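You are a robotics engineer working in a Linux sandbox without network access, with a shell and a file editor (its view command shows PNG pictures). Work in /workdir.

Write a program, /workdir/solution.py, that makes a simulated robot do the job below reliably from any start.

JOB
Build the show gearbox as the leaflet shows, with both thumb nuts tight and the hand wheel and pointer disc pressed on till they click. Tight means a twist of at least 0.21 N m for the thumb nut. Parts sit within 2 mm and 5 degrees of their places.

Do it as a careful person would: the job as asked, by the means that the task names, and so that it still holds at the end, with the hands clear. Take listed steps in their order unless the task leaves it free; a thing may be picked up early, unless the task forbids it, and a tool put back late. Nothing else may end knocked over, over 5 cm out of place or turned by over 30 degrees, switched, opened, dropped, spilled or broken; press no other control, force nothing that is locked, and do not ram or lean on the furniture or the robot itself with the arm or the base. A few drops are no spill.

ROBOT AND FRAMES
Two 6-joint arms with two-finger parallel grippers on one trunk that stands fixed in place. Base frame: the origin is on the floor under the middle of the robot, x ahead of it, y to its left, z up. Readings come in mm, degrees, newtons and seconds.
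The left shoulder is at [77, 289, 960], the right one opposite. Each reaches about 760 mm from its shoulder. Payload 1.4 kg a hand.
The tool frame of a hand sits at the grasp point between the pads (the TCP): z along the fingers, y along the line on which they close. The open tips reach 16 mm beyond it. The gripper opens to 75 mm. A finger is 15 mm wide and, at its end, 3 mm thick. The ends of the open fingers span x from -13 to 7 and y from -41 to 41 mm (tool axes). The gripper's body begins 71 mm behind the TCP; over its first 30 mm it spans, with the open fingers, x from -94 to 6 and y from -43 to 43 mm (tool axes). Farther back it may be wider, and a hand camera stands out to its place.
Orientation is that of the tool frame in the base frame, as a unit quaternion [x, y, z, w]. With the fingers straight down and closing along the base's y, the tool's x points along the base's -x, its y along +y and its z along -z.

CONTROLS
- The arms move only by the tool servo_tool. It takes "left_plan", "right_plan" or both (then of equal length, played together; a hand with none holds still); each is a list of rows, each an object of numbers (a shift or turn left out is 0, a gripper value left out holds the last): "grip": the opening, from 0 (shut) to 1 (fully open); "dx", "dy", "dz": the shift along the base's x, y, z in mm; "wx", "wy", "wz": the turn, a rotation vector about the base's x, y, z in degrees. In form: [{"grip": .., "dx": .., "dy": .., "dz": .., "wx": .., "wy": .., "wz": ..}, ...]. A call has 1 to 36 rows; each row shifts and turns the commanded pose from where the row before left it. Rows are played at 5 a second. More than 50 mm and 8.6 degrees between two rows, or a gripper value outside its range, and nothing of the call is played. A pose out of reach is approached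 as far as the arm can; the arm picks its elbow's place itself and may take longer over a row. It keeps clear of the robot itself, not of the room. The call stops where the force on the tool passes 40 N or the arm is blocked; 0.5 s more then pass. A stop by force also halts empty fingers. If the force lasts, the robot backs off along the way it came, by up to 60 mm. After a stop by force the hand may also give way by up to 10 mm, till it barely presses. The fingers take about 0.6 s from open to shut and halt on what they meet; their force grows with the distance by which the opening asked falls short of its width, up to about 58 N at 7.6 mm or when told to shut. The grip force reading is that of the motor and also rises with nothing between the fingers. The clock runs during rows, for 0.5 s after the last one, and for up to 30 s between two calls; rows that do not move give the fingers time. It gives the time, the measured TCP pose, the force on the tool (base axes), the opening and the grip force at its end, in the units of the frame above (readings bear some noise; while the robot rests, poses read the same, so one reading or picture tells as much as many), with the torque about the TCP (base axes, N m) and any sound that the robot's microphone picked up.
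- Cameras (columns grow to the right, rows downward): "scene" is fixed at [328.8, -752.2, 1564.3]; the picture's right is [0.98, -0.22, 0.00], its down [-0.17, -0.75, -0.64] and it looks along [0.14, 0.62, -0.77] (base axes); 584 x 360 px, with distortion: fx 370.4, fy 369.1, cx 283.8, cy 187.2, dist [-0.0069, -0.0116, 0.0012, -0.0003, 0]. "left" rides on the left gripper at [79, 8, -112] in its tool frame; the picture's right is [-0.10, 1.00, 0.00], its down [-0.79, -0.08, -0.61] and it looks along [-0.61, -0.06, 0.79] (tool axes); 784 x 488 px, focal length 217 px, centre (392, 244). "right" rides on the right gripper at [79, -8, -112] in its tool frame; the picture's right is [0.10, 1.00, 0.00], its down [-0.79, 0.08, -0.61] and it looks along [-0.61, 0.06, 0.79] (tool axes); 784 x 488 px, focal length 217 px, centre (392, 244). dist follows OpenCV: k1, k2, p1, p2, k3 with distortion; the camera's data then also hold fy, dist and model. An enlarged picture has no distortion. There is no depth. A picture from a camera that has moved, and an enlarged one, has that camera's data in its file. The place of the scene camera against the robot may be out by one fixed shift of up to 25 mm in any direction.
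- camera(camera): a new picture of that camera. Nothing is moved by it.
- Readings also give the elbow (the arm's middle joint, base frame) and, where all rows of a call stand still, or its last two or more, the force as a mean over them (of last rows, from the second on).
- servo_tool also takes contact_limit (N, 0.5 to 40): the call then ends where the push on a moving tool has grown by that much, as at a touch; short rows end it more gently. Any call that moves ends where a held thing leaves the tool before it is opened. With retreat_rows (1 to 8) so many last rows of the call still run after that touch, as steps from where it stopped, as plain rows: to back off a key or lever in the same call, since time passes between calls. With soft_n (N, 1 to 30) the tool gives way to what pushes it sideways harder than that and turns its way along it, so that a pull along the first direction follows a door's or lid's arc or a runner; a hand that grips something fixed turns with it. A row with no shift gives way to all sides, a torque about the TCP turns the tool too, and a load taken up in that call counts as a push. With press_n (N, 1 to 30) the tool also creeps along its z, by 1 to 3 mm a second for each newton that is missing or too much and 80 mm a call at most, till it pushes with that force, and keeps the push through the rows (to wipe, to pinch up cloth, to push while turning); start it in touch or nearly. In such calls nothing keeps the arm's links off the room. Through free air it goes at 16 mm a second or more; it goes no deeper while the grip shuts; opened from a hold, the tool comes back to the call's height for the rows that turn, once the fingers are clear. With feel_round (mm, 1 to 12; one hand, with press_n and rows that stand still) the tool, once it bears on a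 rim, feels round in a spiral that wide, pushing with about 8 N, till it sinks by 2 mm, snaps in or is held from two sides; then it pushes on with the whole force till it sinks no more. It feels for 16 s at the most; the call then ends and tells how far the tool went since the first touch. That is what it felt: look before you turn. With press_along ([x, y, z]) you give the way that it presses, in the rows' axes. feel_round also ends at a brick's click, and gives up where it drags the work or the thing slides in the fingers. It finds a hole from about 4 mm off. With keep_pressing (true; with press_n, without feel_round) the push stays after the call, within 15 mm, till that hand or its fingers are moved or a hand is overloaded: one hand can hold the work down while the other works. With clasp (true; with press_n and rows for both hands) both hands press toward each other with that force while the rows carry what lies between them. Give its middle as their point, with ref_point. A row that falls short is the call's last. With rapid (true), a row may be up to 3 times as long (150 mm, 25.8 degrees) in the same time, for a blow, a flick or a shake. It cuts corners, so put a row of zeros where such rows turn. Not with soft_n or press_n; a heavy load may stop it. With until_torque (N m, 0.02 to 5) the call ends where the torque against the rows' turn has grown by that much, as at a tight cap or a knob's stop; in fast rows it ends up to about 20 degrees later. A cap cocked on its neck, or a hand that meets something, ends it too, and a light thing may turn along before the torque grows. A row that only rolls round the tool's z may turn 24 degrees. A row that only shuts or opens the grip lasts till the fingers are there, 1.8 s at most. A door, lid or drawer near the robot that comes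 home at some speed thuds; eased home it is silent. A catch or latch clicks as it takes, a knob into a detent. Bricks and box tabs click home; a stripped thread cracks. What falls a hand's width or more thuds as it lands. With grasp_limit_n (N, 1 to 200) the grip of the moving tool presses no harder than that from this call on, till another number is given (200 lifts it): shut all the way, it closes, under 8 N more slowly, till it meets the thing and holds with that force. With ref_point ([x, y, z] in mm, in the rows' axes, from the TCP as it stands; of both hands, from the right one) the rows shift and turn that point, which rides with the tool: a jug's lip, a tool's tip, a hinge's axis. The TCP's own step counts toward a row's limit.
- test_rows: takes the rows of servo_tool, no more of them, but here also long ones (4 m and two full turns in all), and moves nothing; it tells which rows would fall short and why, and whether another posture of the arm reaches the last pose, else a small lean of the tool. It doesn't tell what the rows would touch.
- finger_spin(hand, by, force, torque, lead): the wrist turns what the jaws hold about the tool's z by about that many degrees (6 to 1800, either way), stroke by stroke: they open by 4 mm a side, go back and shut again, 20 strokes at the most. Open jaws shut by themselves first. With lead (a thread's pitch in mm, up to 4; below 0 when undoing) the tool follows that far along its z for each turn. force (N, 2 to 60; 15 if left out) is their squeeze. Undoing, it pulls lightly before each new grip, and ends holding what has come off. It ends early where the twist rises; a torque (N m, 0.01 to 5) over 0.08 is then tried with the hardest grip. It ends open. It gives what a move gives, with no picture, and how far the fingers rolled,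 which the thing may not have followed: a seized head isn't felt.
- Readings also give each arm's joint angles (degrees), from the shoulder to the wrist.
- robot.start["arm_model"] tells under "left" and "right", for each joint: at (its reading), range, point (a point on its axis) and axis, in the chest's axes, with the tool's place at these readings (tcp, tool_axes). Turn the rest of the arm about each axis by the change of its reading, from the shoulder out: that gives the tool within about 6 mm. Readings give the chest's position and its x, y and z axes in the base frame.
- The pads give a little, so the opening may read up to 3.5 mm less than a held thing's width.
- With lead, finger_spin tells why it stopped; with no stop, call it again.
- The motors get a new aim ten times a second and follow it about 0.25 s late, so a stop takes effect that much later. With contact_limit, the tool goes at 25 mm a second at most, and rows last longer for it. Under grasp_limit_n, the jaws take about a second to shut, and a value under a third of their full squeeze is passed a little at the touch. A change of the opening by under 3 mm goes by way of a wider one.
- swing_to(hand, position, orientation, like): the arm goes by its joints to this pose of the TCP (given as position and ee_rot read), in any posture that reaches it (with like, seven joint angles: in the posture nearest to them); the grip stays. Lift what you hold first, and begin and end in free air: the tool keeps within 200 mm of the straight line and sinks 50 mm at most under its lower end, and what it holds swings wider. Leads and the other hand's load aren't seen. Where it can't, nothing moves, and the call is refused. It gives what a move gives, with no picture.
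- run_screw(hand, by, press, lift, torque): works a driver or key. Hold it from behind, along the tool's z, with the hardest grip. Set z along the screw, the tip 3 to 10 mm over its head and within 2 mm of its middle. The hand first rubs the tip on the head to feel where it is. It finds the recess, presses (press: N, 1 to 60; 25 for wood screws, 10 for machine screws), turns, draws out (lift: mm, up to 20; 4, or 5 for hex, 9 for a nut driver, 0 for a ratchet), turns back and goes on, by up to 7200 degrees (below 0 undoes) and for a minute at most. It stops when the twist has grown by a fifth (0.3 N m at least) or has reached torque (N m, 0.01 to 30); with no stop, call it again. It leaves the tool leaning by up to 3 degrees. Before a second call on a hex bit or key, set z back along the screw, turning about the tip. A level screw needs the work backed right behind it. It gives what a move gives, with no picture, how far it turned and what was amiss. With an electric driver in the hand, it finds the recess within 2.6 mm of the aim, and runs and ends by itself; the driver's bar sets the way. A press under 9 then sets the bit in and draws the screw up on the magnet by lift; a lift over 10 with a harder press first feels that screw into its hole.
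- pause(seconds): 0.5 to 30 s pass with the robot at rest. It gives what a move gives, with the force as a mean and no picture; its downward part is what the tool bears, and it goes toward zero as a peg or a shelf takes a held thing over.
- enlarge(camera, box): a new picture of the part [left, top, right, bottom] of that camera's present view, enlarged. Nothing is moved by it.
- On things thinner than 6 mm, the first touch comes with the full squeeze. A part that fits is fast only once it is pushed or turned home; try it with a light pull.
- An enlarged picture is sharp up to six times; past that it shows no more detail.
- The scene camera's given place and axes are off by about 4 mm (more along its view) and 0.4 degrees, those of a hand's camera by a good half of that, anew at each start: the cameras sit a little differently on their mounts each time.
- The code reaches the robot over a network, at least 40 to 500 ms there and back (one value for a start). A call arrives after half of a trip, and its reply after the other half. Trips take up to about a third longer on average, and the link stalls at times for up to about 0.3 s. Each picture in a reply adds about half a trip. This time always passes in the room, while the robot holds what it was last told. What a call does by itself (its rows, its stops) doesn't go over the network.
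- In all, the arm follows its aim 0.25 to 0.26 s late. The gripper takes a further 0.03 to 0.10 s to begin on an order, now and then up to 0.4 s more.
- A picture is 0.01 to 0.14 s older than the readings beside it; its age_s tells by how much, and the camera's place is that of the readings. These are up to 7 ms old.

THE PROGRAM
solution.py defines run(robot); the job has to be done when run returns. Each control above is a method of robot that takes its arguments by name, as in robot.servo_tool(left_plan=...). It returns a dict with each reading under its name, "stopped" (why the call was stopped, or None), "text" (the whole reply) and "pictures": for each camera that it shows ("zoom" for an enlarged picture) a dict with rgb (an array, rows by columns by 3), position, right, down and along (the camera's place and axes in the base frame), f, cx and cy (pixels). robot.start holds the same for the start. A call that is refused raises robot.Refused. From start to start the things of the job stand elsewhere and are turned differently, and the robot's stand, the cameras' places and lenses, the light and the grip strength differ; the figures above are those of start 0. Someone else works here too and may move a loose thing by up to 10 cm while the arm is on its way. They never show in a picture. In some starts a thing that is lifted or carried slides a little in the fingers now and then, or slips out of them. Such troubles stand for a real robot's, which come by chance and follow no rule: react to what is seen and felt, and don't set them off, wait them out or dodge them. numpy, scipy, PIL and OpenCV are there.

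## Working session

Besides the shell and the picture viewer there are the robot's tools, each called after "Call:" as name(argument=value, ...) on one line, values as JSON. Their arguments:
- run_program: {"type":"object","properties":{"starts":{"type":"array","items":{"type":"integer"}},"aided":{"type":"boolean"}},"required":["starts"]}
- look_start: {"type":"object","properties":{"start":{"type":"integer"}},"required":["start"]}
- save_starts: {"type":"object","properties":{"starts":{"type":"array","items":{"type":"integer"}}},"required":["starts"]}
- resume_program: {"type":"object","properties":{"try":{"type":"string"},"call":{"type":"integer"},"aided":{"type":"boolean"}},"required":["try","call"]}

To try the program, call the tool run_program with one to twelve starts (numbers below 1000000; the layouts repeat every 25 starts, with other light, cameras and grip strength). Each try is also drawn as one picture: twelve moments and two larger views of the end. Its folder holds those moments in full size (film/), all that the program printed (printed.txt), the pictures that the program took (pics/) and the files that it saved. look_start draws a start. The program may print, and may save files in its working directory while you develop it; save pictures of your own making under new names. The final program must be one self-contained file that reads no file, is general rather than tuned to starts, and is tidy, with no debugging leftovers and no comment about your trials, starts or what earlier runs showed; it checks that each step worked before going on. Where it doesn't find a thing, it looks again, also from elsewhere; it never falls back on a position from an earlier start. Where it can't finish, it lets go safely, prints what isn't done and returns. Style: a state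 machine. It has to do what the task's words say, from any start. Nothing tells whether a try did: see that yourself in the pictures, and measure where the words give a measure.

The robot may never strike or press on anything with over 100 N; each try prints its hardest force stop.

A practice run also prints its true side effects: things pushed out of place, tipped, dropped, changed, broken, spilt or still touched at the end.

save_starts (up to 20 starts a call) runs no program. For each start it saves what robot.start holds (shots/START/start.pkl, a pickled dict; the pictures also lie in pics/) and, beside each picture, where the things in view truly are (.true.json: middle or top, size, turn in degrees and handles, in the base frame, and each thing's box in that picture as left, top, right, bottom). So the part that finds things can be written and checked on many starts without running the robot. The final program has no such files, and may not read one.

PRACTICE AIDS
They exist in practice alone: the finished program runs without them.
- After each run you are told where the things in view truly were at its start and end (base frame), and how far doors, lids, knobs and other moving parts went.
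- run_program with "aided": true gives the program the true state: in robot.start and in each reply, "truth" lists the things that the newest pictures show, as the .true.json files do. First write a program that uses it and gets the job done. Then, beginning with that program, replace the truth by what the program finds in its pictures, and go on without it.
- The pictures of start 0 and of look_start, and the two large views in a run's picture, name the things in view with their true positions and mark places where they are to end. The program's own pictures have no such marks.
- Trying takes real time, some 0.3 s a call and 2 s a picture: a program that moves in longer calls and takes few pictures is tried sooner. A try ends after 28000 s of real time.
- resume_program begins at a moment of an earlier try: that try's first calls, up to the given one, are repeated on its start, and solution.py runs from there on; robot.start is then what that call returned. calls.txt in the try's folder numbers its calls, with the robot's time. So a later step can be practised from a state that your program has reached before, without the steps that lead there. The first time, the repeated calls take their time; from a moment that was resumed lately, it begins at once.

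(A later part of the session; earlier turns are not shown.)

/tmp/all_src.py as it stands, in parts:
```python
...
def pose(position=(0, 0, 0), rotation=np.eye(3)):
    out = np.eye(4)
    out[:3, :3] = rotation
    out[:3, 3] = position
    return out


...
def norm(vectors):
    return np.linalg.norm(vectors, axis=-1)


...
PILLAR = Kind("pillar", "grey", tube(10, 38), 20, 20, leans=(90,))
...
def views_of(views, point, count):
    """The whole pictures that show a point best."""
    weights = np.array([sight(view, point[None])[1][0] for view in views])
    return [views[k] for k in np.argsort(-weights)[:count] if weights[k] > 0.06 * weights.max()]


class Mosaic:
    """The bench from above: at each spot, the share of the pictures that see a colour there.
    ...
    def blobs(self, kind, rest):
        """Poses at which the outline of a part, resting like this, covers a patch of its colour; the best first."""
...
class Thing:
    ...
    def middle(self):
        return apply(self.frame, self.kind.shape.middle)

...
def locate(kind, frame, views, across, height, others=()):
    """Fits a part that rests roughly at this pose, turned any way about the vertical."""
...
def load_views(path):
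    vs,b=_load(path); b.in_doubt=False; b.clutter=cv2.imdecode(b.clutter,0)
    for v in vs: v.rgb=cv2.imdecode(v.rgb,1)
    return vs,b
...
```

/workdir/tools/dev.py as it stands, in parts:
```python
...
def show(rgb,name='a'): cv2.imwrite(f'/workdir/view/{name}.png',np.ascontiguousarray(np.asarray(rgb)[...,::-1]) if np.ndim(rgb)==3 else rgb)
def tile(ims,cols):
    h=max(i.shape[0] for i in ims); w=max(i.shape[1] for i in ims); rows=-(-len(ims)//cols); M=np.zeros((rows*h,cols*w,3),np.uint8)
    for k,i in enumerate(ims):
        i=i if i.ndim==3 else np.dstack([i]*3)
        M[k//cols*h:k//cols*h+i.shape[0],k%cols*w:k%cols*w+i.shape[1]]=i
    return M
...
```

Call:
run_program(starts=[18,19,20,21,22,23,24,203,205,216])

```text
start 18: the program ran to its end; ended at 1368 s after 879 calls; force stops 0; side effects: none; picture: runs/023_start18/film.png
truly, at the start (base frame, mm): steel shaft middle [596.0, 336.0, 774.0], turned -111.0 degrees; steel shaft middle [582.0, 299.0, 774.0], turned -111.0 degrees; steel shaft middle [568.0, 261.0, 774.0], turned -111.0 degrees; steel shaft middle [553.0, 224.0, 774.0], turned -111.0 degrees; input pinion middle [424.0, 285.0, 772.0], turned 59.0 degrees; double gear middle [668.0, -265.0, 752.0], turned 8.0 degrees; double gear middle [347.0, 303.0, 752.0], turned -131.0 degrees; output gear middle [556.0, -305.0, 759.0], turned 15.0 degrees; short spacer middle [605.0, 91.0, 746.0], turned -75.0 degrees; short spacer middle [285.0, 119.0, 746.0], turned -133.0 degrees; long spacer middle [527.0, 171.0, 752.0], turned 177.0 degrees; bridge plate middle [304.0, -97.0, 755.0], turned -81.0 degrees; pillar middle [379.0, -410.0, 759.0], turned -153.0 degrees; flanged bush middle [624.0, -31.0, 747.0], turned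 127.0 degrees; pillar middle [413.0, -299.0, 759.0], turned -45.0 degrees; flanged bush middle [553.0, -207.0, 747.0], turned -12.0 degrees
truly, at the end (base frame, mm): steel shaft middle [455.0, 30.0, 774.0], turned -148.0 degrees; steel shaft middle [455.0, -10.0, 774.0], turned -135.0 degrees; input pinion middle [455.0, 70.0, 788.0], turned 34.0 degrees; double gear middle [455.0, 30.0, 768.0], turned 68.0 degrees; double gear middle [455.0, -10.0, 781.0], turned -172.0 degrees; output gear middle [455.0, -50.0, 800.0], turned 56.0 degrees; short spacer middle [455.0, 30.0, 787.0], turned -136.0 degrees; long spacer middle [455.0, -50.0, 768.0], turned 149.0 degrees; bridge plate middle [455.0, 10.0, 797.0], turned -90.0 degrees; pillar middle [455.0, 118.0, 775.0], turned -78.0 degrees; flanged bush middle [455.0, 70.0, 801.0], turned 124.0 degrees; pillar middle [454.0, -98.0, 775.0], turned 38.0 degrees; flanged bush middle [455.0, -50.0, 801.0], turned 1.0 degrees; thumb nut middle [455.0, 118.0, 807.0], turned 37.0 degrees; thumb nut middle [455.0, -98.0, 807.0], turned -102.0 degrees; hand wheel middle [455.0, 70.0, 830.0], turned -150.0 degrees
The gearbox is built.
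steps done 22 real 4731 cpu 152 MB 309

start 19: the program ran to its end; ended at 1847 s after 924 calls; force stops 0; side effects: none; picture: runs/023_start19/film.png
truly, at the start (base frame, mm): steel shaft middle [540.0, 120.0, 774.0], turned -85.0 degrees; steel shaft middle [544.0, 80.0, 774.0], turned -85.0 degrees; steel shaft middle [547.0, 41.0, 774.0], turned -85.0 degrees; steel shaft middle [551.0, 1.0, 774.0], turned -85.0 degrees; input pinion middle [270.0, 165.0, 772.0], turned -127.0 degrees; double gear middle [468.0, -367.0, 752.0], turned 172.0 degrees; double gear middle [392.0, 112.0, 752.0], turned -124.0 degrees; output gear middle [612.0, -568.0, 759.0], turned -93.0 degrees; short spacer middle [492.0, 121.0, 746.0], turned 88.0 degrees; short spacer middle [597.0, 229.0, 746.0], turned 55.0 degrees; long spacer middle [596.0, -133.0, 752.0], turned 61.0 degrees; bridge plate middle [297.0, -120.0, 755.0], turned -77.0 degrees; pillar middle [306.0, -306.0, 759.0], turned -38.0 degrees; flanged bush middle [589.0, -196.0, 747.0], turned 160.0 degrees; pillar middle [594.0, -360.0, 759.0], turned 144.0 degrees; flanged bush middle [480.0, -445.0, 747.0], turned -156.0 degrees
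truly, at the end (base frame, mm): steel shaft middle [454.0, -160.0, 774.0], turned -120.0 degrees; steel shaft middle [454.0, -200.0, 774.0], turned -101.0 degrees; steel shaft middle [454.0, -120.0, 774.0], turned -89.0 degrees; input pinion middle [454.0, -80.0, 788.0], turned -161.0 degrees; double gear middle [454.0, -120.0, 768.0], turned -89.0 degrees; double gear middle [454.0, -160.0, 781.0], turned -141.0 degrees; output gear middle [454.0, -200.0, 800.0], turned -46.0 degrees; short spacer middle [454.0, -120.0, 787.0], turned 37.0 degrees; long spacer middle [454.0, -200.0, 769.0], turned 65.0 degrees; bridge plate middle [454.0, -140.0, 797.0], turned -90.0 degrees; pillar middle [455.0, -32.0, 775.0], turned -6.0 degrees; flanged bush middle [454.0, -200.0, 801.0], turned 160.0 degrees; pillar middle [453.0, -248.0, 775.0], turned -128.0 degrees; flanged bush middle [455.0, -80.0, 801.0], turned -111.0 degrees; thumb nut middle [454.0, -248.0, 807.0], turned 59.0 degrees; thumb nut middle [454.0, -32.0, 807.0], turned -88.0 degrees
short spacer: not where it was
The gearbox is built.
steps done 22 real 5362 cpu 148 MB 306

start 20: the program ran to its end; ended at 1760 s after 972 calls; force stops 0; side effects: none; picture: runs/023_start20/film.png
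truly, at the start (base frame, mm): steel shaft middle [585.0, 179.0, 774.0], turned -110.0 degrees; steel shaft middle [571.0, 141.0, 774.0], turned -110.0 degrees; steel shaft middle [558.0, 104.0, 774.0], turned -110.0 degrees; steel shaft middle [544.0, 66.0, 774.0], turned -110.0 degrees; input pinion middle [544.0, 247.0, 772.0], turned -179.0 degrees; double gear middle [449.0, -369.0, 752.0], turned -163.0 degrees; double gear middle [587.0, -99.0, 752.0], turned 40.0 degrees; output gear middle [347.0, -458.0, 759.0], turned 21.0 degrees; short spacer middle [674.0, 121.0, 746.0], turned 146.0 degrees; short spacer middle [288.0, -45.0, 746.0], turned -125.0 degrees; long spacer middle [343.0, 85.0, 752.0], turned -93.0 degrees; bridge plate middle [354.0, -216.0, 755.0], turned -96.0 degrees; pillar middle [254.0, -111.0, 759.0], turned -76.0 degrees; flanged bush middle [644.0, -424.0, 747.0], turned -41.0 degrees; pillar middle [557.0, -224.0, 759.0], turned -107.0 degrees; flanged bush middle [450.0, -499.0, 747.0], turned 130.0 degrees
truly, at the end (base frame, mm): steel shaft middle [455.0, -120.0, 774.0], turned -147.0 degrees; steel shaft middle [455.0, -160.0, 774.0], turned -135.0 degrees; input pinion middle [455.0, -79.0, 788.0], turned 151.0 degrees; double gear middle [455.0, -120.0, 768.0], turned -77.0 degrees; double gear middle [455.0, -160.0, 781.0], turned 40.0 degrees; output gear middle [455.0, -200.0, 800.0], turned 65.0 degrees; long spacer middle [455.0, -200.0, 768.0], turned -123.0 degrees; bridge plate middle [456.0, -140.0, 797.0], turned -90.0 degrees; pillar middle [455.0, -248.0, 775.0], turned -62.0 degrees; flanged bush middle [627.0, -457.0, 753.0], turned 4.0 degrees; pillar middle [455.0, -32.0, 775.0], turned -91.0 degrees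; flanged bush middle [456.0, -80.0, 801.0], turned -172.0 degrees; thumb nut middle [471.0, 127.0, 747.0], turned -20.0 degrees; thumb nut middle [642.0, -221.0, 747.0], turned 141.0 degrees; hand wheel middle [636.0, -506.0, 760.0], turned 0.0 degrees; pointer disc middle [312.0, -544.0, 750.0], turned -77.0 degrees
bush: it doesn't go in
bush: it isn't in the fingers
bush: not where it was
bush: not where it was
bush: not where it was
bush: not where it was
bush: not where it was
bush: not where it was
bush: not where it was
bush: not where it was
Not done: fit the bush, fit the thumb nut, tighten the thumb nut, fit the thumb nut, tighten the thumb nut, press on the hand wheel, press on the pointer disc.
steps done 15 real 4010 cpu 499 MB 316

start 21: the program ran to its end; ended at 1676 s after 796 calls; force stops 2, the hardest at 41 N; side effects: none; picture: runs/023_start21/film.png
truly, at the start (base frame, mm): steel shaft middle [513.0, -3.0, 774.0], turned -88.0 degrees; steel shaft middle [515.0, -43.0, 774.0], turned -88.0 degrees; steel shaft middle [517.0, -83.0, 774.0], turned -88.0 degrees; steel shaft middle [518.0, -123.0, 774.0], turned -88.0 degrees; input pinion middle [581.0, -175.0, 772.0], turned -59.0 degrees; double gear middle [252.0, -636.0, 752.0], turned 55.0 degrees; double gear middle [265.0, -22.0, 752.0], turned -86.0 degrees; output gear middle [418.0, -602.0, 759.0], turned 159.0 degrees; short spacer middle [462.0, 109.0, 746.0], turned 1.0 degrees; short spacer middle [375.0, 91.0, 746.0], turned 0.0 degrees; long spacer middle [459.0, -15.0, 752.0], turned -13.0 degrees; bridge plate middle [245.0, -285.0, 755.0], turned -89.0 degrees; pillar middle [215.0, -458.0, 759.0], turned 85.0 degrees; flanged bush middle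 [567.0, -466.0, 747.0], turned 49.0 degrees; pillar middle [381.0, -424.0, 759.0], turned -29.0 degrees; flanged bush middle [568.0, -354.0, 747.0], turned -170.0 degrees
truly, at the end (base frame, mm): steel shaft middle [405.0, -260.0, 774.0], turned -105.0 degrees; steel shaft middle [405.0, -220.0, 774.0], turned -103.0 degrees; input pinion middle [405.0, -180.0, 788.0], turned -50.0 degrees; double gear middle [405.0, -220.0, 768.0], turned -162.0 degrees; double gear middle [405.0, -260.0, 781.0], turned -139.0 degrees; output gear middle [404.0, -301.0, 800.0], turned -150.0 degrees; short spacer middle [406.0, -220.0, 787.0], turned -29.0 degrees; bridge plate middle [245.0, -285.0, 755.0], turned -89.0 degrees; pillar middle [215.0, -458.0, 759.0], turned 85.0 degrees; flanged bush middle [567.0, -466.0, 747.0], turned 49.0 degrees; pillar middle [405.0, -132.0, 775.0], turned 22.0 degrees; flanged bush middle [568.0, -354.0, 747.0], turned -170.0 degrees; thumb nut middle [306.0, -260.0, 747.0], turned 73.0 degrees; thumb nut middle [554.0, -238.0, 747.0], turned -3.0 degrees; hand wheel middle [666.0, -536.0, 760.0], turned 128.0 degrees; pointer disc middle [452.0, -419.0, 750.0], turned 42.0 degrees
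pillar: the hand doesn't get there
pillar: the hand doesn't get there
pillar: not where it was
pillar: not where it was
pillar: not where it was
pillar: the hand doesn't get there
pillar: not where it was
pillar: not where it was
pillar: not where it was
Not done: fit the pillar, fit the bridge plate, fit the bush, fit the bush, fit the thumb nut, tighten the thumb nut, fit the thumb nut, tighten the thumb nut, press on the hand wheel, press on the pointer disc.
steps done 12 real 4015 cpu 994 MB 318

start 22: the program ran to its end; ended at 1521 s after 878 calls; force stops 0; side effects: none; picture: runs/023_start22/film.png
truly, at the start (base frame, mm): steel shaft middle [510.0, 204.0, 774.0], turned -127.0 degrees; steel shaft middle [486.0, 172.0, 774.0], turned -127.0 degrees; steel shaft middle [462.0, 140.0, 774.0], turned -127.0 degrees; steel shaft middle [437.0, 108.0, 774.0], turned -127.0 degrees; input pinion middle [683.0, 159.0, 772.0], turned -27.0 degrees; double gear middle [615.0, -109.0, 752.0], turned 96.0 degrees; double gear middle [350.0, 104.0, 752.0], turned -16.0 degrees; output gear middle [366.0, -336.0, 759.0], turned -93.0 degrees; short spacer middle [596.0, 67.0, 746.0], turned -169.0 degrees; short spacer middle [638.0, 317.0, 746.0], turned -116.0 degrees; long spacer middle [364.0, 292.0, 752.0], turned 135.0 degrees; bridge plate middle [344.0, -98.0, 755.0], turned -99.0 degrees; pillar middle [269.0, -192.0, 759.0], turned 173.0 degrees; flanged bush middle [587.0, -178.0, 747.0], turned 141.0 degrees; pillar middle [307.0, -499.0, 759.0], turned 17.0 degrees; flanged bush middle [651.0, -438.0, 747.0], turned 166.0 degrees
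truly, at the end (base frame, mm): steel shaft middle [455.0, -110.0, 774.0], turned -168.0 degrees; steel shaft middle [455.0, -70.0, 774.0], turned -149.0 degrees; input pinion middle [455.0, -30.0, 788.0], turned -63.0 degrees; double gear middle [455.0, -70.0, 768.0], turned 136.0 degrees; double gear middle [455.0, -110.0, 781.0], turned -37.0 degrees; output gear middle [455.0, -149.0, 800.0], turned -83.0 degrees; short spacer middle [455.0, -70.0, 787.0], turned -179.0 degrees; long spacer middle [455.0, -149.0, 768.0], turned 64.0 degrees; bridge plate middle [455.0, -90.0, 797.0], turned -90.0 degrees; pillar middle [455.0, 18.0, 775.0], turned -160.0 degrees; flanged bush middle [456.0, -29.0, 801.0], turned 153.0 degrees; pillar middle [455.0, -198.0, 775.0], turned 149.0 degrees; flanged bush middle [455.0, -149.0, 801.0], turned -164.0 degrees; thumb nut middle [455.0, 18.0, 807.0], turned -94.0 degrees; thumb nut middle [455.0, -198.0, 807.0], turned 40.0 degrees; hand wheel middle [455.0, -30.0, 830.0], turned 88.0 degrees
The gearbox is built.
steps done 22 real 4848 cpu 137 MB 307

start 23: the program ran to its end; ended at 1252 s after 623 calls; force stops 0; side effects: gb nut1 on the floor; picture: runs/023_start23/film.png
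truly, at the start (base frame, mm): steel shaft middle [482.0, 104.0, 774.0], turned -54.0 degrees; steel shaft middle [505.0, 71.0, 774.0], turned -54.0 degrees; steel shaft middle [529.0, 39.0, 774.0], turned -54.0 degrees; steel shaft middle [553.0, 7.0, 774.0], turned -54.0 degrees; input pinion middle [758.0, -180.0, 772.0], turned -96.0 degrees; double gear middle [736.0, -536.0, 752.0], turned 131.0 degrees; double gear middle [435.0, 230.0, 752.0], turned 125.0 degrees; output gear middle [498.0, -472.0, 759.0], turned -170.0 degrees; short spacer middle [545.0, 197.0, 746.0], turned -115.0 degrees; short spacer middle [367.0, -153.0, 746.0], turned 158.0 degrees; long spacer middle [745.0, 95.0, 752.0], turned -105.0 degrees; bridge plate middle [463.0, -231.0, 755.0], turned -88.0 degrees; pillar middle [368.0, -329.0, 759.0], turned 159.0 degrees; flanged bush middle [425.0, -474.0, 747.0], turned -24.0 degrees; pillar middle [395.0, -101.0, 759.0], turned -144.0 degrees; flanged bush middle [578.0, -513.0, 747.0], turned 84.0 degrees
truly, at the end (base frame, mm): steel shaft middle [555.0, -250.0, 774.0], turned -91.0 degrees; steel shaft middle [555.0, -210.0, 774.0], turned -91.0 degrees; steel shaft middle [555.0, -170.0, 774.0], turned -74.0 degrees; steel shaft middle [555.0, -130.0, 774.0], turned -60.0 degrees; input pinion middle [758.0, -180.0, 772.0], turned -96.0 degrees; double gear middle [736.0, -536.0, 752.0], turned 131.0 degrees; output gear middle [498.0, -472.0, 759.0], turned -170.0 degrees; short spacer middle [545.0, 197.0, 746.0], turned -115.0 degrees; short spacer middle [555.0, -210.0, 762.0], turned 142.0 degrees; long spacer middle [745.0, 95.0, 752.0], turned -105.0 degrees; bridge plate middle [463.0, -231.0, 755.0], turned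 -88.0 degrees; pillar middle [368.0, -329.0, 759.0], turned 159.0 degrees; flanged bush middle [425.0, -474.0, 747.0], turned -24.0 degrees; pillar middle [395.0, -101.0, 759.0], turned -144.0 degrees; flanged bush middle [578.0, -513.0, 747.0], turned 84.0 degrees; thumb nut middle [415.0, 8.0, 747.0], turned 85.0 degrees
long spacer: no grasp reaches it
long spacer: no grasp reaches it
long spacer: no grasp reaches it
long spacer: no grasp reaches it
long spacer: no grasp reaches it
long spacer: no grasp reaches it
long spacer: no grasp reaches it
long spacer: no grasp reaches it
long spacer: no grasp reaches it
Not done: fit the long spacer, fit the input pinion, fit the blue double gear, fit the yellow double gear, fit the short spacer, fit the output gear, fit the pillar, fit the pillar, fit the bridge plate, fit the bush, fit the bush, fit the thumb nut, tighten the thumb nut, fit the thumb nut, tighten the thumb nut, press on the hand wheel, press on the pointer disc.
steps done 5 real 2395 cpu 249 MB 309

start 24: the program ran to its end; ended at 1235 s after 852 calls; force stops 0; side effects: none; picture: runs/023_start24/film.png
truly, at the start (base frame, mm): steel shaft middle [481.0, 58.0, 774.0], turned -90.0 degrees; steel shaft middle [481.0, 18.0, 774.0], turned -90.0 degrees; steel shaft middle [481.0, -22.0, 774.0], turned -90.0 degrees; steel shaft middle [482.0, -62.0, 774.0], turned -90.0 degrees; input pinion middle [407.0, 11.0, 772.0], turned -71.0 degrees; double gear middle [297.0, -508.0, 752.0], turned -148.0 degrees; double gear middle [318.0, 40.0, 752.0], turned 84.0 degrees; output gear middle [367.0, -633.0, 759.0], turned -178.0 degrees; short spacer middle [330.0, -179.0, 746.0], turned -116.0 degrees; short spacer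 middle [302.0, -23.0, 746.0], turned -50.0 degrees; long spacer middle [402.0, 60.0, 752.0], turned -111.0 degrees; bridge plate middle [240.0, -182.0, 755.0], turned -96.0 degrees; pillar middle [397.0, -443.0, 759.0], turned -133.0 degrees; flanged bush middle [239.0, -675.0, 747.0], turned 101.0 degrees; pillar middle [494.0, -428.0, 759.0], turned -112.0 degrees; flanged bush middle [538.0, -300.0, 747.0], turned -147.0 degrees
truly, at the end (base frame, mm): steel shaft middle [404.0, -220.0, 774.0], turned -107.0 degrees; steel shaft middle [404.0, -180.0, 774.0], turned -103.0 degrees; input pinion middle [404.0, -180.0, 788.0], turned -99.0 degrees; double gear middle [404.0, -220.0, 768.0], turned -17.0 degrees; double gear middle [404.0, -260.0, 781.0], turned 42.0 degrees; output gear middle [403.0, -300.0, 800.0], turned -126.0 degrees; bridge plate middle [404.0, -240.0, 797.0], turned -90.0 degrees; pillar middle [405.0, -132.0, 775.0], turned -85.0 degrees; flanged bush middle [403.0, -300.0, 801.0], turned 175.0 degrees; pillar middle [403.0, -348.0, 775.0], turned -171.0 degrees; flanged bush middle [405.0, -180.0, 801.0], turned -134.0 degrees; thumb nut middle [403.0, -348.0, 807.0], turned 71.0 degrees; thumb nut middle [405.0, -132.0, 807.0], turned -109.0 degrees; hand wheel middle [404.0, -180.0, 830.0], turned -46.0 degrees; pointer disc middle [403.0, -300.0, 819.0], turned 54.0 degrees; t-handle hex key middle [450.0, 363.0, 801.0], turned 0.0 degrees
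The gearbox is built.
steps done 22 real 4586 cpu 106 MB 306

start 203: the program ran to its end; ended at 1561 s after 926 calls; force stops 0; side effects: none; picture: runs/023_start203/film.png
truly, at the start (base frame, mm): steel shaft middle [553.0, 260.0, 774.0], turned -90.0 degrees; steel shaft middle [553.0, 220.0, 774.0], turned -90.0 degrees; steel shaft middle [553.0, 180.0, 774.0], turned -90.0 degrees; steel shaft middle [554.0, 140.0, 774.0], turned -90.0 degrees; input pinion middle [595.0, 328.0, 772.0], turned -9.0 degrees; double gear middle [410.0, -409.0, 752.0], turned 97.0 degrees; double gear middle [413.0, 297.0, 752.0], turned 115.0 degrees; output gear middle [314.0, -418.0, 759.0], turned -147.0 degrees; short spacer middle [371.0, 227.0, 746.0], turned -60.0 degrees; short spacer middle [490.0, 208.0, 746.0], turned 67.0 degrees; long spacer middle [314.0, 123.0, 752.0], turned 5.0 degrees; bridge plate middle [308.0, -61.0, 755.0], turned -83.0 degrees; pillar middle [304.0, -301.0, 759.0], turned -125.0 degrees; flanged bush middle [603.0, -219.0, 747.0], turned -179.0 degrees; pillar middle [569.0, 18.0, 759.0], turned 42.0 degrees; flanged bush middle [393.0, -275.0, 747.0], turned 83.0 degrees
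truly, at the end (base frame, mm): steel shaft middle [454.0, -60.0, 774.0], turned -122.0 degrees; steel shaft middle [455.0, -20.0, 774.0], turned -103.0 degrees; input pinion middle [455.0, 20.0, 788.0], turned -48.0 degrees; double gear middle [454.0, -20.0, 768.0], turned -147.0 degrees; double gear middle [455.0, -60.0, 781.0], turned 78.0 degrees; output gear middle [455.0, -100.0, 800.0], turned -75.0 degrees; short spacer middle [454.0, -20.0, 787.0], turned 23.0 degrees; long spacer middle [454.0, -100.0, 768.0], turned -45.0 degrees; bridge plate middle [454.0, -40.0, 797.0], turned -90.0 degrees; pillar middle [454.0, -148.0, 775.0], turned -69.0 degrees; flanged bush middle [454.0, -100.0, 801.0], turned -165.0 degrees; pillar middle [455.0, 68.0, 775.0], turned 43.0 degrees; flanged bush middle [455.0, 20.0, 801.0], turned 128.0 degrees; thumb nut middle [455.0, 68.0, 807.0], turned -121.0 degrees; thumb nut middle [454.0, -148.0, 807.0], turned -117.0 degrees; hand wheel middle [454.0, 20.0, 830.0], turned 118.0 degrees
long spacer: not where it was
The gearbox is built.
steps done 22 real 4891 cpu 172 MB 309

start 205: the program ran to its end; ended at 2091 s after 1052 calls; force stops 0; side effects: none; picture: runs/023_start205/film.png
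truly, at the start (base frame, mm): steel shaft middle [514.0, 78.0, 774.0], turned -62.0 degrees; steel shaft middle [533.0, 42.0, 774.0], turned -62.0 degrees; steel shaft middle [552.0, 7.0, 774.0], turned -62.0 degrees; steel shaft middle [570.0, -28.0, 774.0], turned -62.0 degrees; input pinion middle [204.0, -184.0, 772.0], turned 89.0 degrees; double gear middle [411.0, -377.0, 752.0], turned -146.0 degrees; double gear middle [433.0, 122.0, 752.0], turned -139.0 degrees; output gear middle [248.0, -551.0, 759.0], turned -29.0 degrees; short spacer middle [306.0, 12.0, 746.0], turned 20.0 degrees; short spacer middle [278.0, -50.0, 746.0], turned -15.0 degrees; long spacer middle [516.0, 184.0, 752.0], turned -23.0 degrees; bridge plate middle [273.0, -211.0, 755.0], turned -93.0 degrees; pillar middle [406.0, -18.0, 759.0], turned 61.0 degrees; flanged bush middle [281.0, -461.0, 747.0], turned 90.0 degrees; pillar middle [229.0, -39.0, 759.0], turned 22.0 degrees; flanged bush middle [475.0, -471.0, 747.0], turned -161.0 degrees
truly, at the end (base frame, mm): steel shaft middle [405.0, -250.0, 774.0], turned -93.0 degrees; steel shaft middle [405.0, -210.0, 774.0], turned -89.0 degrees; input pinion middle [405.0, -130.0, 788.0], turned 140.0 degrees; double gear middle [405.0, -170.0, 768.0], turned -40.0 degrees; double gear middle [405.0, -210.0, 781.0], turned -168.0 degrees; output gear middle [406.0, -250.0, 800.0], turned 54.0 degrees; short spacer middle [405.0, -170.0, 787.0], turned -64.0 degrees; bridge plate middle [405.0, -190.0, 797.0], turned -90.0 degrees; pillar middle [405.0, -82.0, 775.0], turned 47.0 degrees; flanged bush middle [405.0, -250.0, 801.0], turned 147.0 degrees; pillar middle [404.0, -298.0, 775.0], turned -125.0 degrees; flanged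 bush middle [406.0, -130.0, 801.0], turned -116.0 degrees; thumb nut middle [405.0, -82.0, 807.0], turned 42.0 degrees; thumb nut middle [405.0, -298.0, 807.0], turned -104.0 degrees; hand wheel middle [405.0, -130.0, 830.0], turned 180.0 degrees; pointer disc middle [406.0, -250.0, 819.0], turned 141.0 degrees
input pinion: no grasp reaches it
input pinion: the hand doesn't get there
output gear: no grasp reaches it
output gear: no grasp reaches it
The gearbox is built.
steps done 22 real 5600 cpu 211 MB 313

start 216: the program ran to its end; ended at 1332 s after 919 calls; force stops 0; side effects: none; picture: runs/023_start216/film.png
truly, at the start (base frame, mm): steel shaft middle [561.0, 236.0, 774.0], turned -97.0 degrees; steel shaft middle [556.0, 196.0, 774.0], turned -97.0 degrees; steel shaft middle [551.0, 157.0, 774.0], turned -97.0 degrees; steel shaft middle [546.0, 117.0, 774.0], turned -97.0 degrees; input pinion middle [385.0, 135.0, 772.0], turned 106.0 degrees; double gear middle [430.0, -307.0, 752.0], turned 178.0 degrees; double gear middle [319.0, 218.0, 752.0], turned 68.0 degrees; output gear middle [451.0, -409.0, 759.0], turned -83.0 degrees; short spacer middle [414.0, 264.0, 746.0], turned -27.0 degrees; short spacer middle [644.0, 364.0, 746.0], turned 14.0 degrees; long spacer middle [346.0, 314.0, 752.0], turned 21.0 degrees; bridge plate middle [300.0, -35.0, 755.0], turned -86.0 degrees; pillar middle [545.0, -98.0, 759.0], turned -112.0 degrees; flanged bush middle [332.0, -219.0, 747.0], turned -128.0 degrees; pillar middle [650.0, -252.0, 759.0], turned 126.0 degrees; flanged bush middle [405.0, -229.0, 747.0], turned 138.0 degrees
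truly, at the end (base frame, mm): steel shaft middle [455.0, -60.0, 774.0], turned -135.0 degrees; steel shaft middle [455.0, -20.0, 774.0], turned -123.0 degrees; input pinion middle [455.0, 21.0, 788.0], turned 101.0 degrees; double gear middle [455.0, -20.0, 768.0], turned -104.0 degrees; double gear middle [455.0, -60.0, 781.0], turned 39.0 degrees; output gear middle [456.0, -100.0, 800.0], turned -38.0 degrees; short spacer middle [455.0, -20.0, 787.0], turned 2.0 degrees; long spacer middle [455.0, -100.0, 768.0], turned -23.0 degrees; bridge plate middle [455.0, -40.0, 797.0], turned -90.0 degrees; pillar middle [455.0, 68.0, 775.0], turned -108.0 degrees; flanged bush middle [455.0, 21.0, 801.0], turned -132.0 degrees; pillar middle [455.0, -148.0, 775.0], turned -166.0 degrees; flanged bush middle [455.0, -100.0, 801.0], turned -158.0 degrees; thumb nut middle [455.0, 68.0, 807.0], turned -172.0 degrees; thumb nut middle [455.0, -148.0, 807.0], turned -24.0 degrees; hand wheel middle [455.0, 20.0, 830.0], turned -90.0 degrees
The gearbox is built.
steps done 22 real 4599 cpu 127 MB 312
```

```bash
cd /workdir; cat tools/n.sh tools/w.sh; grep -n "SETBACK\|plan \|FAULT\|  !" runs/023_start23/notes.txt | cut -c1-260 | head -40; grep -m1 " found " runs/023_start23/notes.txt
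```

```text
#!/bin/bash
# usage: n.sh run [grep -v patterns] : compact notes
r=$1; shift; grep -v -E -e '-- ' ${1:+-e "$1"} /workdir/runs/$r/notes.txt | sed 's/^\[\([0-9]*\) [0-9]*s\]/\1/; s/  */ /g; s/\[ /[/g; s/ \]/]/g' | cut -c1-220
#!/bin/bash
# usage: w.sh run from to [exclude] : notes between two call numbers
/workdir/tools/n.sh $1 "${4:-candidate}" | awk -v a=$2 -v b=$3 '$1>=a && $1<=b' | cut -c1-${W:-170}
36:[60 411s] plan thumb nut [ 702.4  -139.37  746.73] right [10. 44.] [56.26 43.93] 7.55 ('RELAY', array([280., 140., 740.]), np.float64(0.0))
61:[81 517s]   ! servo_tool  heard: thud
64:[82 529s] plan shaft [551.07  -6.57 774.  ] right [30. 28.] [23.71 27.76] 3.42 
97:[109 617s] plan shaft [528.11  26.18 774.  ] right [30. 28.] [ 8.68 28.03] 3.39 
134:[140 709s] plan shaft [505.15  58.94 774.  ] right [40. 28.] [ 3.71 28.07] 3.39 
171:[170 802s] plan shaft [482.19  91.69 774.  ] right [40. 28.] [ 3.73 28.16] 3.44 
203:[195 880s] plan short spacer [ 361.48 -162.55  746.73] right [20. 12.] [ 3.71 12.11] 3.46 
237:[222 970s] SETBACK long spacer no grasp reaches it
253:[273 1175s] SETBACK long spacer no grasp reaches it
260:[323 1382s] SETBACK long spacer no grasp reaches it
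268:[373 1562s] SETBACK long spacer no grasp reaches it
275:[423 1736s] SETBACK long spacer no grasp reaches it
282:[473 1914s] SETBACK long spacer no grasp reaches it
290:[523 2075s] SETBACK long spacer no grasp reaches it
297:[573 2240s] SETBACK long spacer no grasp reaches it
304:[623 2395s] SETBACK long spacer no grasp reaches it
[60 402s] found shaft holder [517.  43. 750.] 1.22; bridge plate [ 456. -242.  755.] 1.13; hand wheel [ 649. -401.  760.] 1.27; yellow double gear [438. 219. 752.] 1.24; bush [ 413. -486.  747.] 1.24; pointer disc [ 350. -457.  750.] 1.23; thumb nut [413.  -2. 748.] 1.22; pillar [ 391. -111.  759.] 1.19; thumb nut [ 702. -139.  747.] 1.17; pillar [ 358. -340.  759.] 1.17; bush [ 565. -529.  747.] 1.16; short spacer [ 361. -163.  747.] 1.16; short spacer [547. 184. 746.] 1.11; output gear [ 486. -486.  759.] 1.11; long spacer [746.  78. 753.] 1.10; input pinion [ 753. -198.  773.] 1.00; blue double gear [ 723. -555.  752.] 0.97; bridge rest [ 456. -242.  746.] 0.00; shaft [551.  -7. 774.] 0.00; shaft [528.  26. 774.] 0.00; shaft [505.  59. 774.] 0.00; shaft [482.  92. 774.] 0.00;
```

View /workdir/runs/023_start23/film.png

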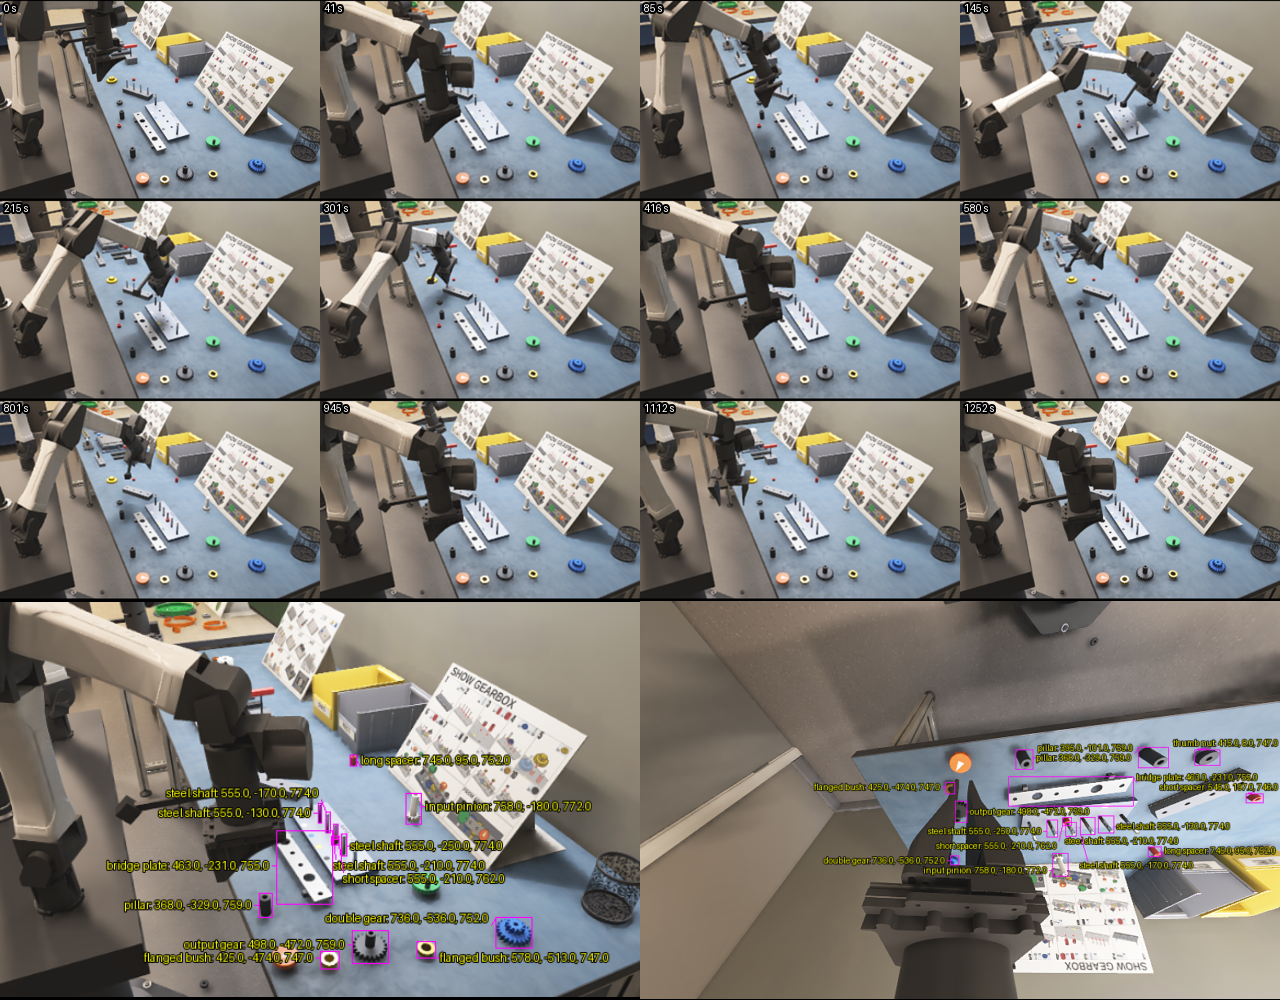

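```bash
cd /workdir && grep -n "SETBACK\|plan \|FAULT\|  !" runs/023_start21/notes.txt | cut -c1-330 | tail -26; n=$(grep -m1 "=== step 12" runs/023_start21/notes.txt | sed 's/^\[\([0-9]*\).*/\1/'); tools/w.sh 023_start21 $n $((n+32))
```

```text
255:[231 972s] plan input pinion [ 576.38 -169.6   772.37] right [10. 20.] [19.46 19.88] 3.89 
291:[261 1078s] plan blue double gear [ 248.62 -632.74  751.99] right [-60.  20.] [80.37 19.95] 3.72 
327:[290 1218s] plan yellow double gear [258.98 -17.42 752.06] right [60. 12.] [ 4.58 11.98] 2.16 
359:[316 1341s] plan short spacer [455.83 113.92 746.28] right [50. 28.] [20.37 28.09] 4.82 
391:[342 1464s] plan output gear [ 415.05 -598.13  759.53] right [-40.  12.] [ 8.41 12.01] 2.38 
424:[369 1578s] plan pillar [ 376.96 -419.67  759.04] right [-20.  12.] [28.08 11.81] 2.2 
460:[398 1781s] plan pillar [272.62 386.36 748.28] left [ -0.23 -35.  ] [-59.97  55.32] 21.0 ('RELAY', array([ 320., -210.,  740.]), np.float64(8.537736462515939e-07))
465:[404 1839s]   ! servo_tool STOP stopped in row 10 (left hand): the force on the tool passed its limit at 41 N (the readings are from after the stop); the commanded pose is now the measured one
466:[407 1844s] SETBACK pillar the hand doesn't get there
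469:[407 1938s] plan pillar [274.22 388.89 748.31] left [  0.13 -41.  ] [-59.97  49.25] 21.73 ('RELAY', array([ 300., -120.,  740.]), np.float64(0.0))
474:[411 1989s]   ! servo_tool STOP stopped in row 5 (left hand): the force on the tool passed its limit at 41 N (the readings are from after the stop); the commanded pose is now the measured one
475:[413 1993s] SETBACK pillar the hand doesn't get there
481:[464 2228s] plan pillar [275.3  388.24 748.12] left [ 0.22 -5.  ] [-59.78  -5.  ] 24.07 ('RELAY', array([270.44, 106.42, 750.26]), np.float64(90.39890448470553))
484:[466 2270s] SETBACK pillar not where it was
494:[518 2553s] plan pillar [465.15 458.09 749.66] left [ 0.14 52.  ] [-104.97  -38.09] 22.11 ('RELAY', array([280.,  90., 740.]), np.float64(0.0))
497:[520 2595s] SETBACK pillar not where it was
507:[572 2856s] plan pillar [465.57 458.05 749.98] left [ 0.05 52.  ] [-104.99  -37.99] 22.08 ('RELAY', array([280.,  90., 740.]), np.float64(0.0))
510:[574 2890s] SETBACK pillar not where it was
523:[626 3192s] plan pillar [273.89 520.32 750.28] left [  0.28 -35.  ] [-60.    55.34] 21.87 ('RELAY', array([ 320., -210.,  740.]), np.float64(0.0))
529:[632 3226s] SETBACK pillar the hand doesn't get there
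535:[684 3476s] plan pillar [272.46 519.47 750.26] left [ 0.12 52.  ] [-104.99  -38.22] 22.86 ('RELAY', array([280.,  90., 740.]), np.float64(0.0))
538:[686 3501s] SETBACK pillar not where it was
547:[738 3733s] plan pillar [272.85 386.4  748.5 ] left [ 0. -5.] [-60.  -5.] 24.0 ('RELAY', array([270.5 , 106.45, 750.09]), np.float64(90.13197568055283))
550:[740 3765s] SETBACK pillar not where it was
561:[792 3985s] plan pillar [273.06 385.44 749.59] left [ 0.42 -5.  ] [-59.58  -5.  ] 23.96 ('RELAY', array([270.38, 106.38, 750.  ]), np.float64(89.99481247874807))
564:[794 4011s] SETBACK pillar not where it was
398 register right [0.4 -0.65 0.09] [-0.06 0.02 -0.08] 0.72
398 register left [-0.93 1.03 -2.05] [0.23 0.1 -0.03] 0.76
398 verify [0.11 -0.16 0.05 -0.17 0.03 -0.36] 0.96
398 === step 12
398 plan pillar [272.62 386.36 748.28] left [-0.23 -35.] [-59.97 55.32] 21.0 ('RELAY', array([320., -210., 740.]), np.float64(8.537736462515939e-07))
402 hover [1.6 2.41 0.01 0. -0.07 0.36] 0.53
403 home [-17.44 -1.69 79.42] [1.33 -5.41 0.37] [-6.34 1.27 19.79] 32.0
404 ! servo_tool STOP stopped in row 10 (left hand): the force on the tool passed its limit at 41 N (the readings are from after the stop); the commanded pose is now the 
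407 SETBACK pillar the hand doesn't get there
407 === step 12
407 plan pillar [274.22 388.89 748.31] left [0.13 -41.] [-59.97 49.25] 21.73 ('RELAY', array([300., -120., 740.]), np.float64(0.0))
409 hover [1.08 -0.68 -0.14 -0. 0.14 0.1] 0.61
410 home [-19.79 2.69 96.94] [2.53 -7.06 1.25] [-16.92 -0.85 28.31] 32.0
411 ! servo_tool STOP stopped in row 5 (left hand): the force on the tool passed its limit at 41 N (the readings are from after the stop); the commanded pose is now the m
413 SETBACK pillar the hand doesn't get there
```

View /workdir/runs/023_start21/film.png

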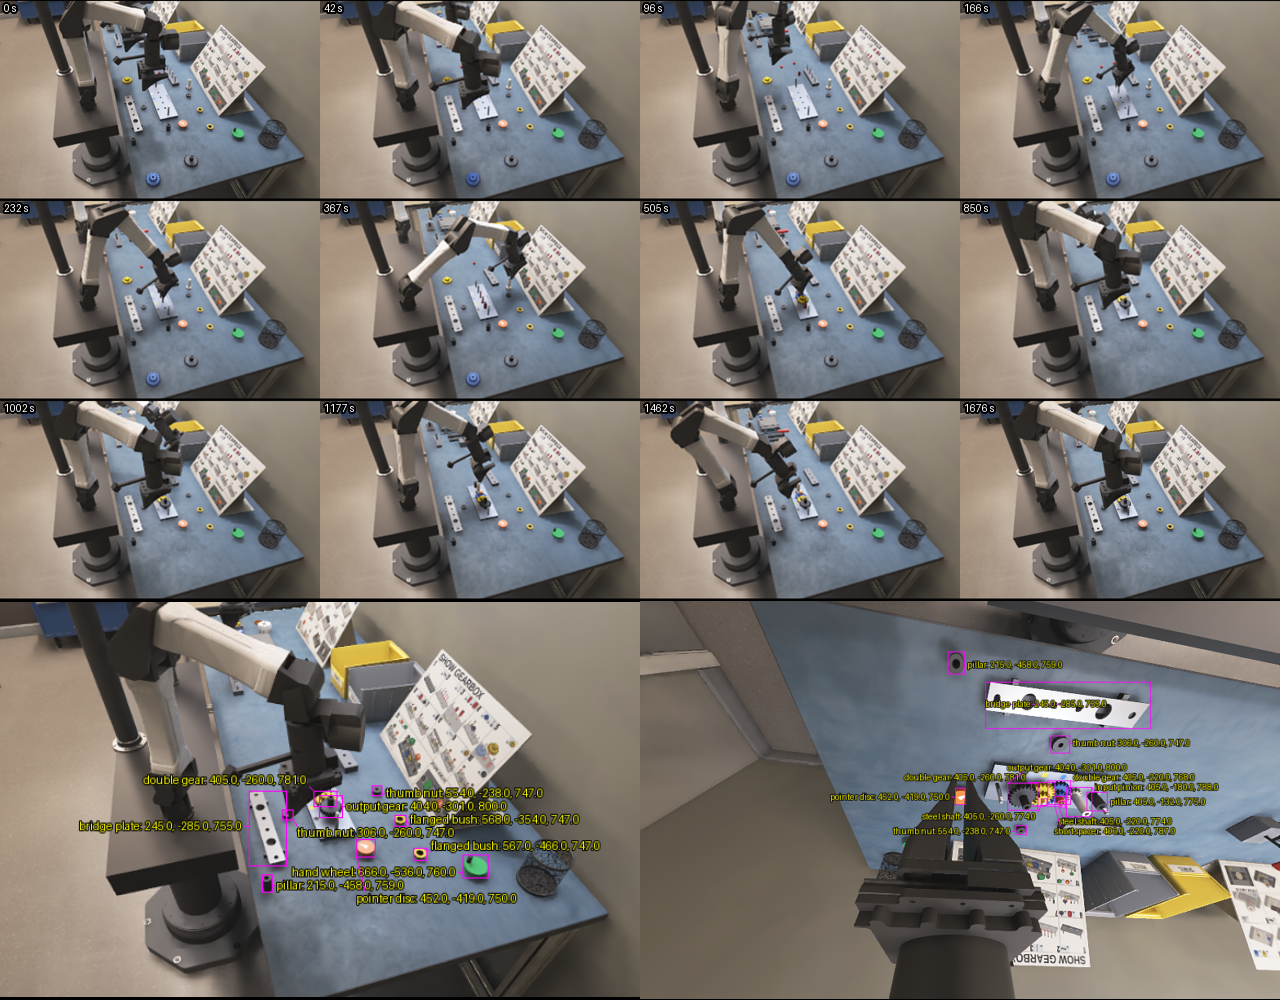

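```bash
cd /workdir && cat > /tmp/t.py <<'EOF'
exec(open('/workdir/tools/dev.py').read())
ims=[]
for run,k in (('023_start21',0),('023_start21',1),('023_start23',0),('023_start205',0),('023_start24',0),('023_start20',1)):
    vs,b=load_views(sorted(glob.glob(f'runs/{run}/sv*.pkl'))[k]); m=Mosaic(vs,9)
    I=np.uint8(255*np.dstack([m.shares['grey'],m.bare,b.clutter[::2,::2]>0]))
    for t in b.things: cv2.circle(I,tuple(np.int32((t.middle[:2]-m.CORNER)/2)[::-1].tolist()),2,(255,255,255),-1)
    ims.append(I[::-1,::-1])
    if run.endswith('21'):
        print([(k,fr[:3,3],s) for k,(fr,s) in enumerate(m.blobs(PILLAR,pose())) if norm(fr[:2,3]-[211,-454])<20])
        f=pose([211,-454,740]); W=views_of(vs,f[:3,3],6); print(len(W),locate(PILLAR,f,W,10,1.3))
show(tile(ims,2))
EOF
python3 /tmp/t.py;  n=$(grep -m1 "=== step 15" runs/023_start20/notes.txt | sed 's/^\[\([0-9]*\).*/\1/'); tools/w.sh 023_start20 $n $((n+170)) "candidate|stock|down" | head -70
```

```text
[(150, array([ 206., -444.,  740.]), np.float32(0.25955698))]
2 Fit(frame=array([[   1.  ,    0.01,    0.  ,  210.15],
       [  -0.01,    1.  ,   -0.  , -453.82],
       [  -0.  ,    0.  ,    1.  ,  739.97],
       [   0.  ,    0.  ,    0.  ,    1.  ]]), support=np.float64(0.8270942931812048), evidence=np.float64(14.878050881046697))
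[(34, array([ 220., -466.,  740.]), np.float32(0.38258836)), (38, array([ 206., -436.,  740.]), np.float32(0.36904204))]
4 Fit(frame=array([[   1.  ,   -0.  ,    0.  ,  211.2 ],
       [   0.  ,    1.  ,    0.01, -454.55],
       [  -0.  ,   -0.01,    1.  ,  740.16],
       [   0.  ,    0.  ,    0.  ,    1.  ]]), support=np.float64(0.8665292352095306), evidence=np.float64(23.890161214759953))
526 register right [-1.11 -1.45 0.44] [0.02 0.08 -0.24] 0.79
526 register left [-0.66 -0.34 -0.86] [0.21 0.05 0.03] 0.73
526 verify [0.47 0.11 -0.02 -0.07 0.03 -0.47] 0.82
526 === step 15
526 plan bush [636.65 -434.61 746.66] right [-10. 28.] [20.24 28.15] 4.41 
528 hover [0.2 -1. 0.11 -0.07 -0.06 -0.16] 0.89
529 home [-2.49 1.07 11.23] [0.03 -0.19 0.04] [1.27 -0.11 -0.32] 40.5
530 home [3.9 0.47 15.41] [0.21 0.81 -0.2] [-4.7 1.2 1.8] 40.5
531 home [-1.56 1.68 -1.89] [-0.12 -0.43 0.01] [3.4 -0.7 -0.2] 40.5
532 home [0.78 0.28 0.94] [-0.03 -0.01 0.1] [-8.7 2.2 1.2] 40.5
533 grasp 26.7 51.0 [1.91 -0.17 0.07] [1.5 -0.02 0.01 0. 0.31 0.02]
535 ! servo_tool STOP stopped in row 3 (right hand): the held thing left the tool; the commanded pose is now the measured one
535 carried 0.0 [-1.2 0.3 0.3] [184.41 -225.85 2.32]
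538 SETBACK bush it isn't in the fingers
590 found shaft holder [564. 114. 751.] 1.25; hand wheel [627. -517. 760.] 1.26; thumb nut [471. 120. 747.] 1.25; pointer disc [303. -551. 750.] 1.23; thumb nut [637. -23
590 === step 15
590 plan bush [618.35 -466.9 753.8] right [-61.04 34.] [58.96 34.] 24.81 ('RELAY', array([276.52, -185.78, 753.96]), np.float64(89.540886002678))
592 hover [0.29 -0.99 0.23 0.01 0. -3.86] 0.37
592 SETBACK bush not where it was
644 found shaft holder [564. 114. 751.] 1.25; hand wheel [627. -517. 760.] 1.26; thumb nut [471. 120. 747.] 1.25; pointer disc [303. -551. 750.] 1.23; thumb nut [637. -23
644 === step 15
644 plan bush [618.94 -469.17 753.99] right [-67.21 34.] [52.79 34.] 25.95 ('RELAY', array([275.92, -185.38, 753.99]), np.float64(89.89325416467041))
646 hover [0.7 -0.82 0.35 -0.02 -0. -1.22] 0.36
646 SETBACK bush not where it was
```

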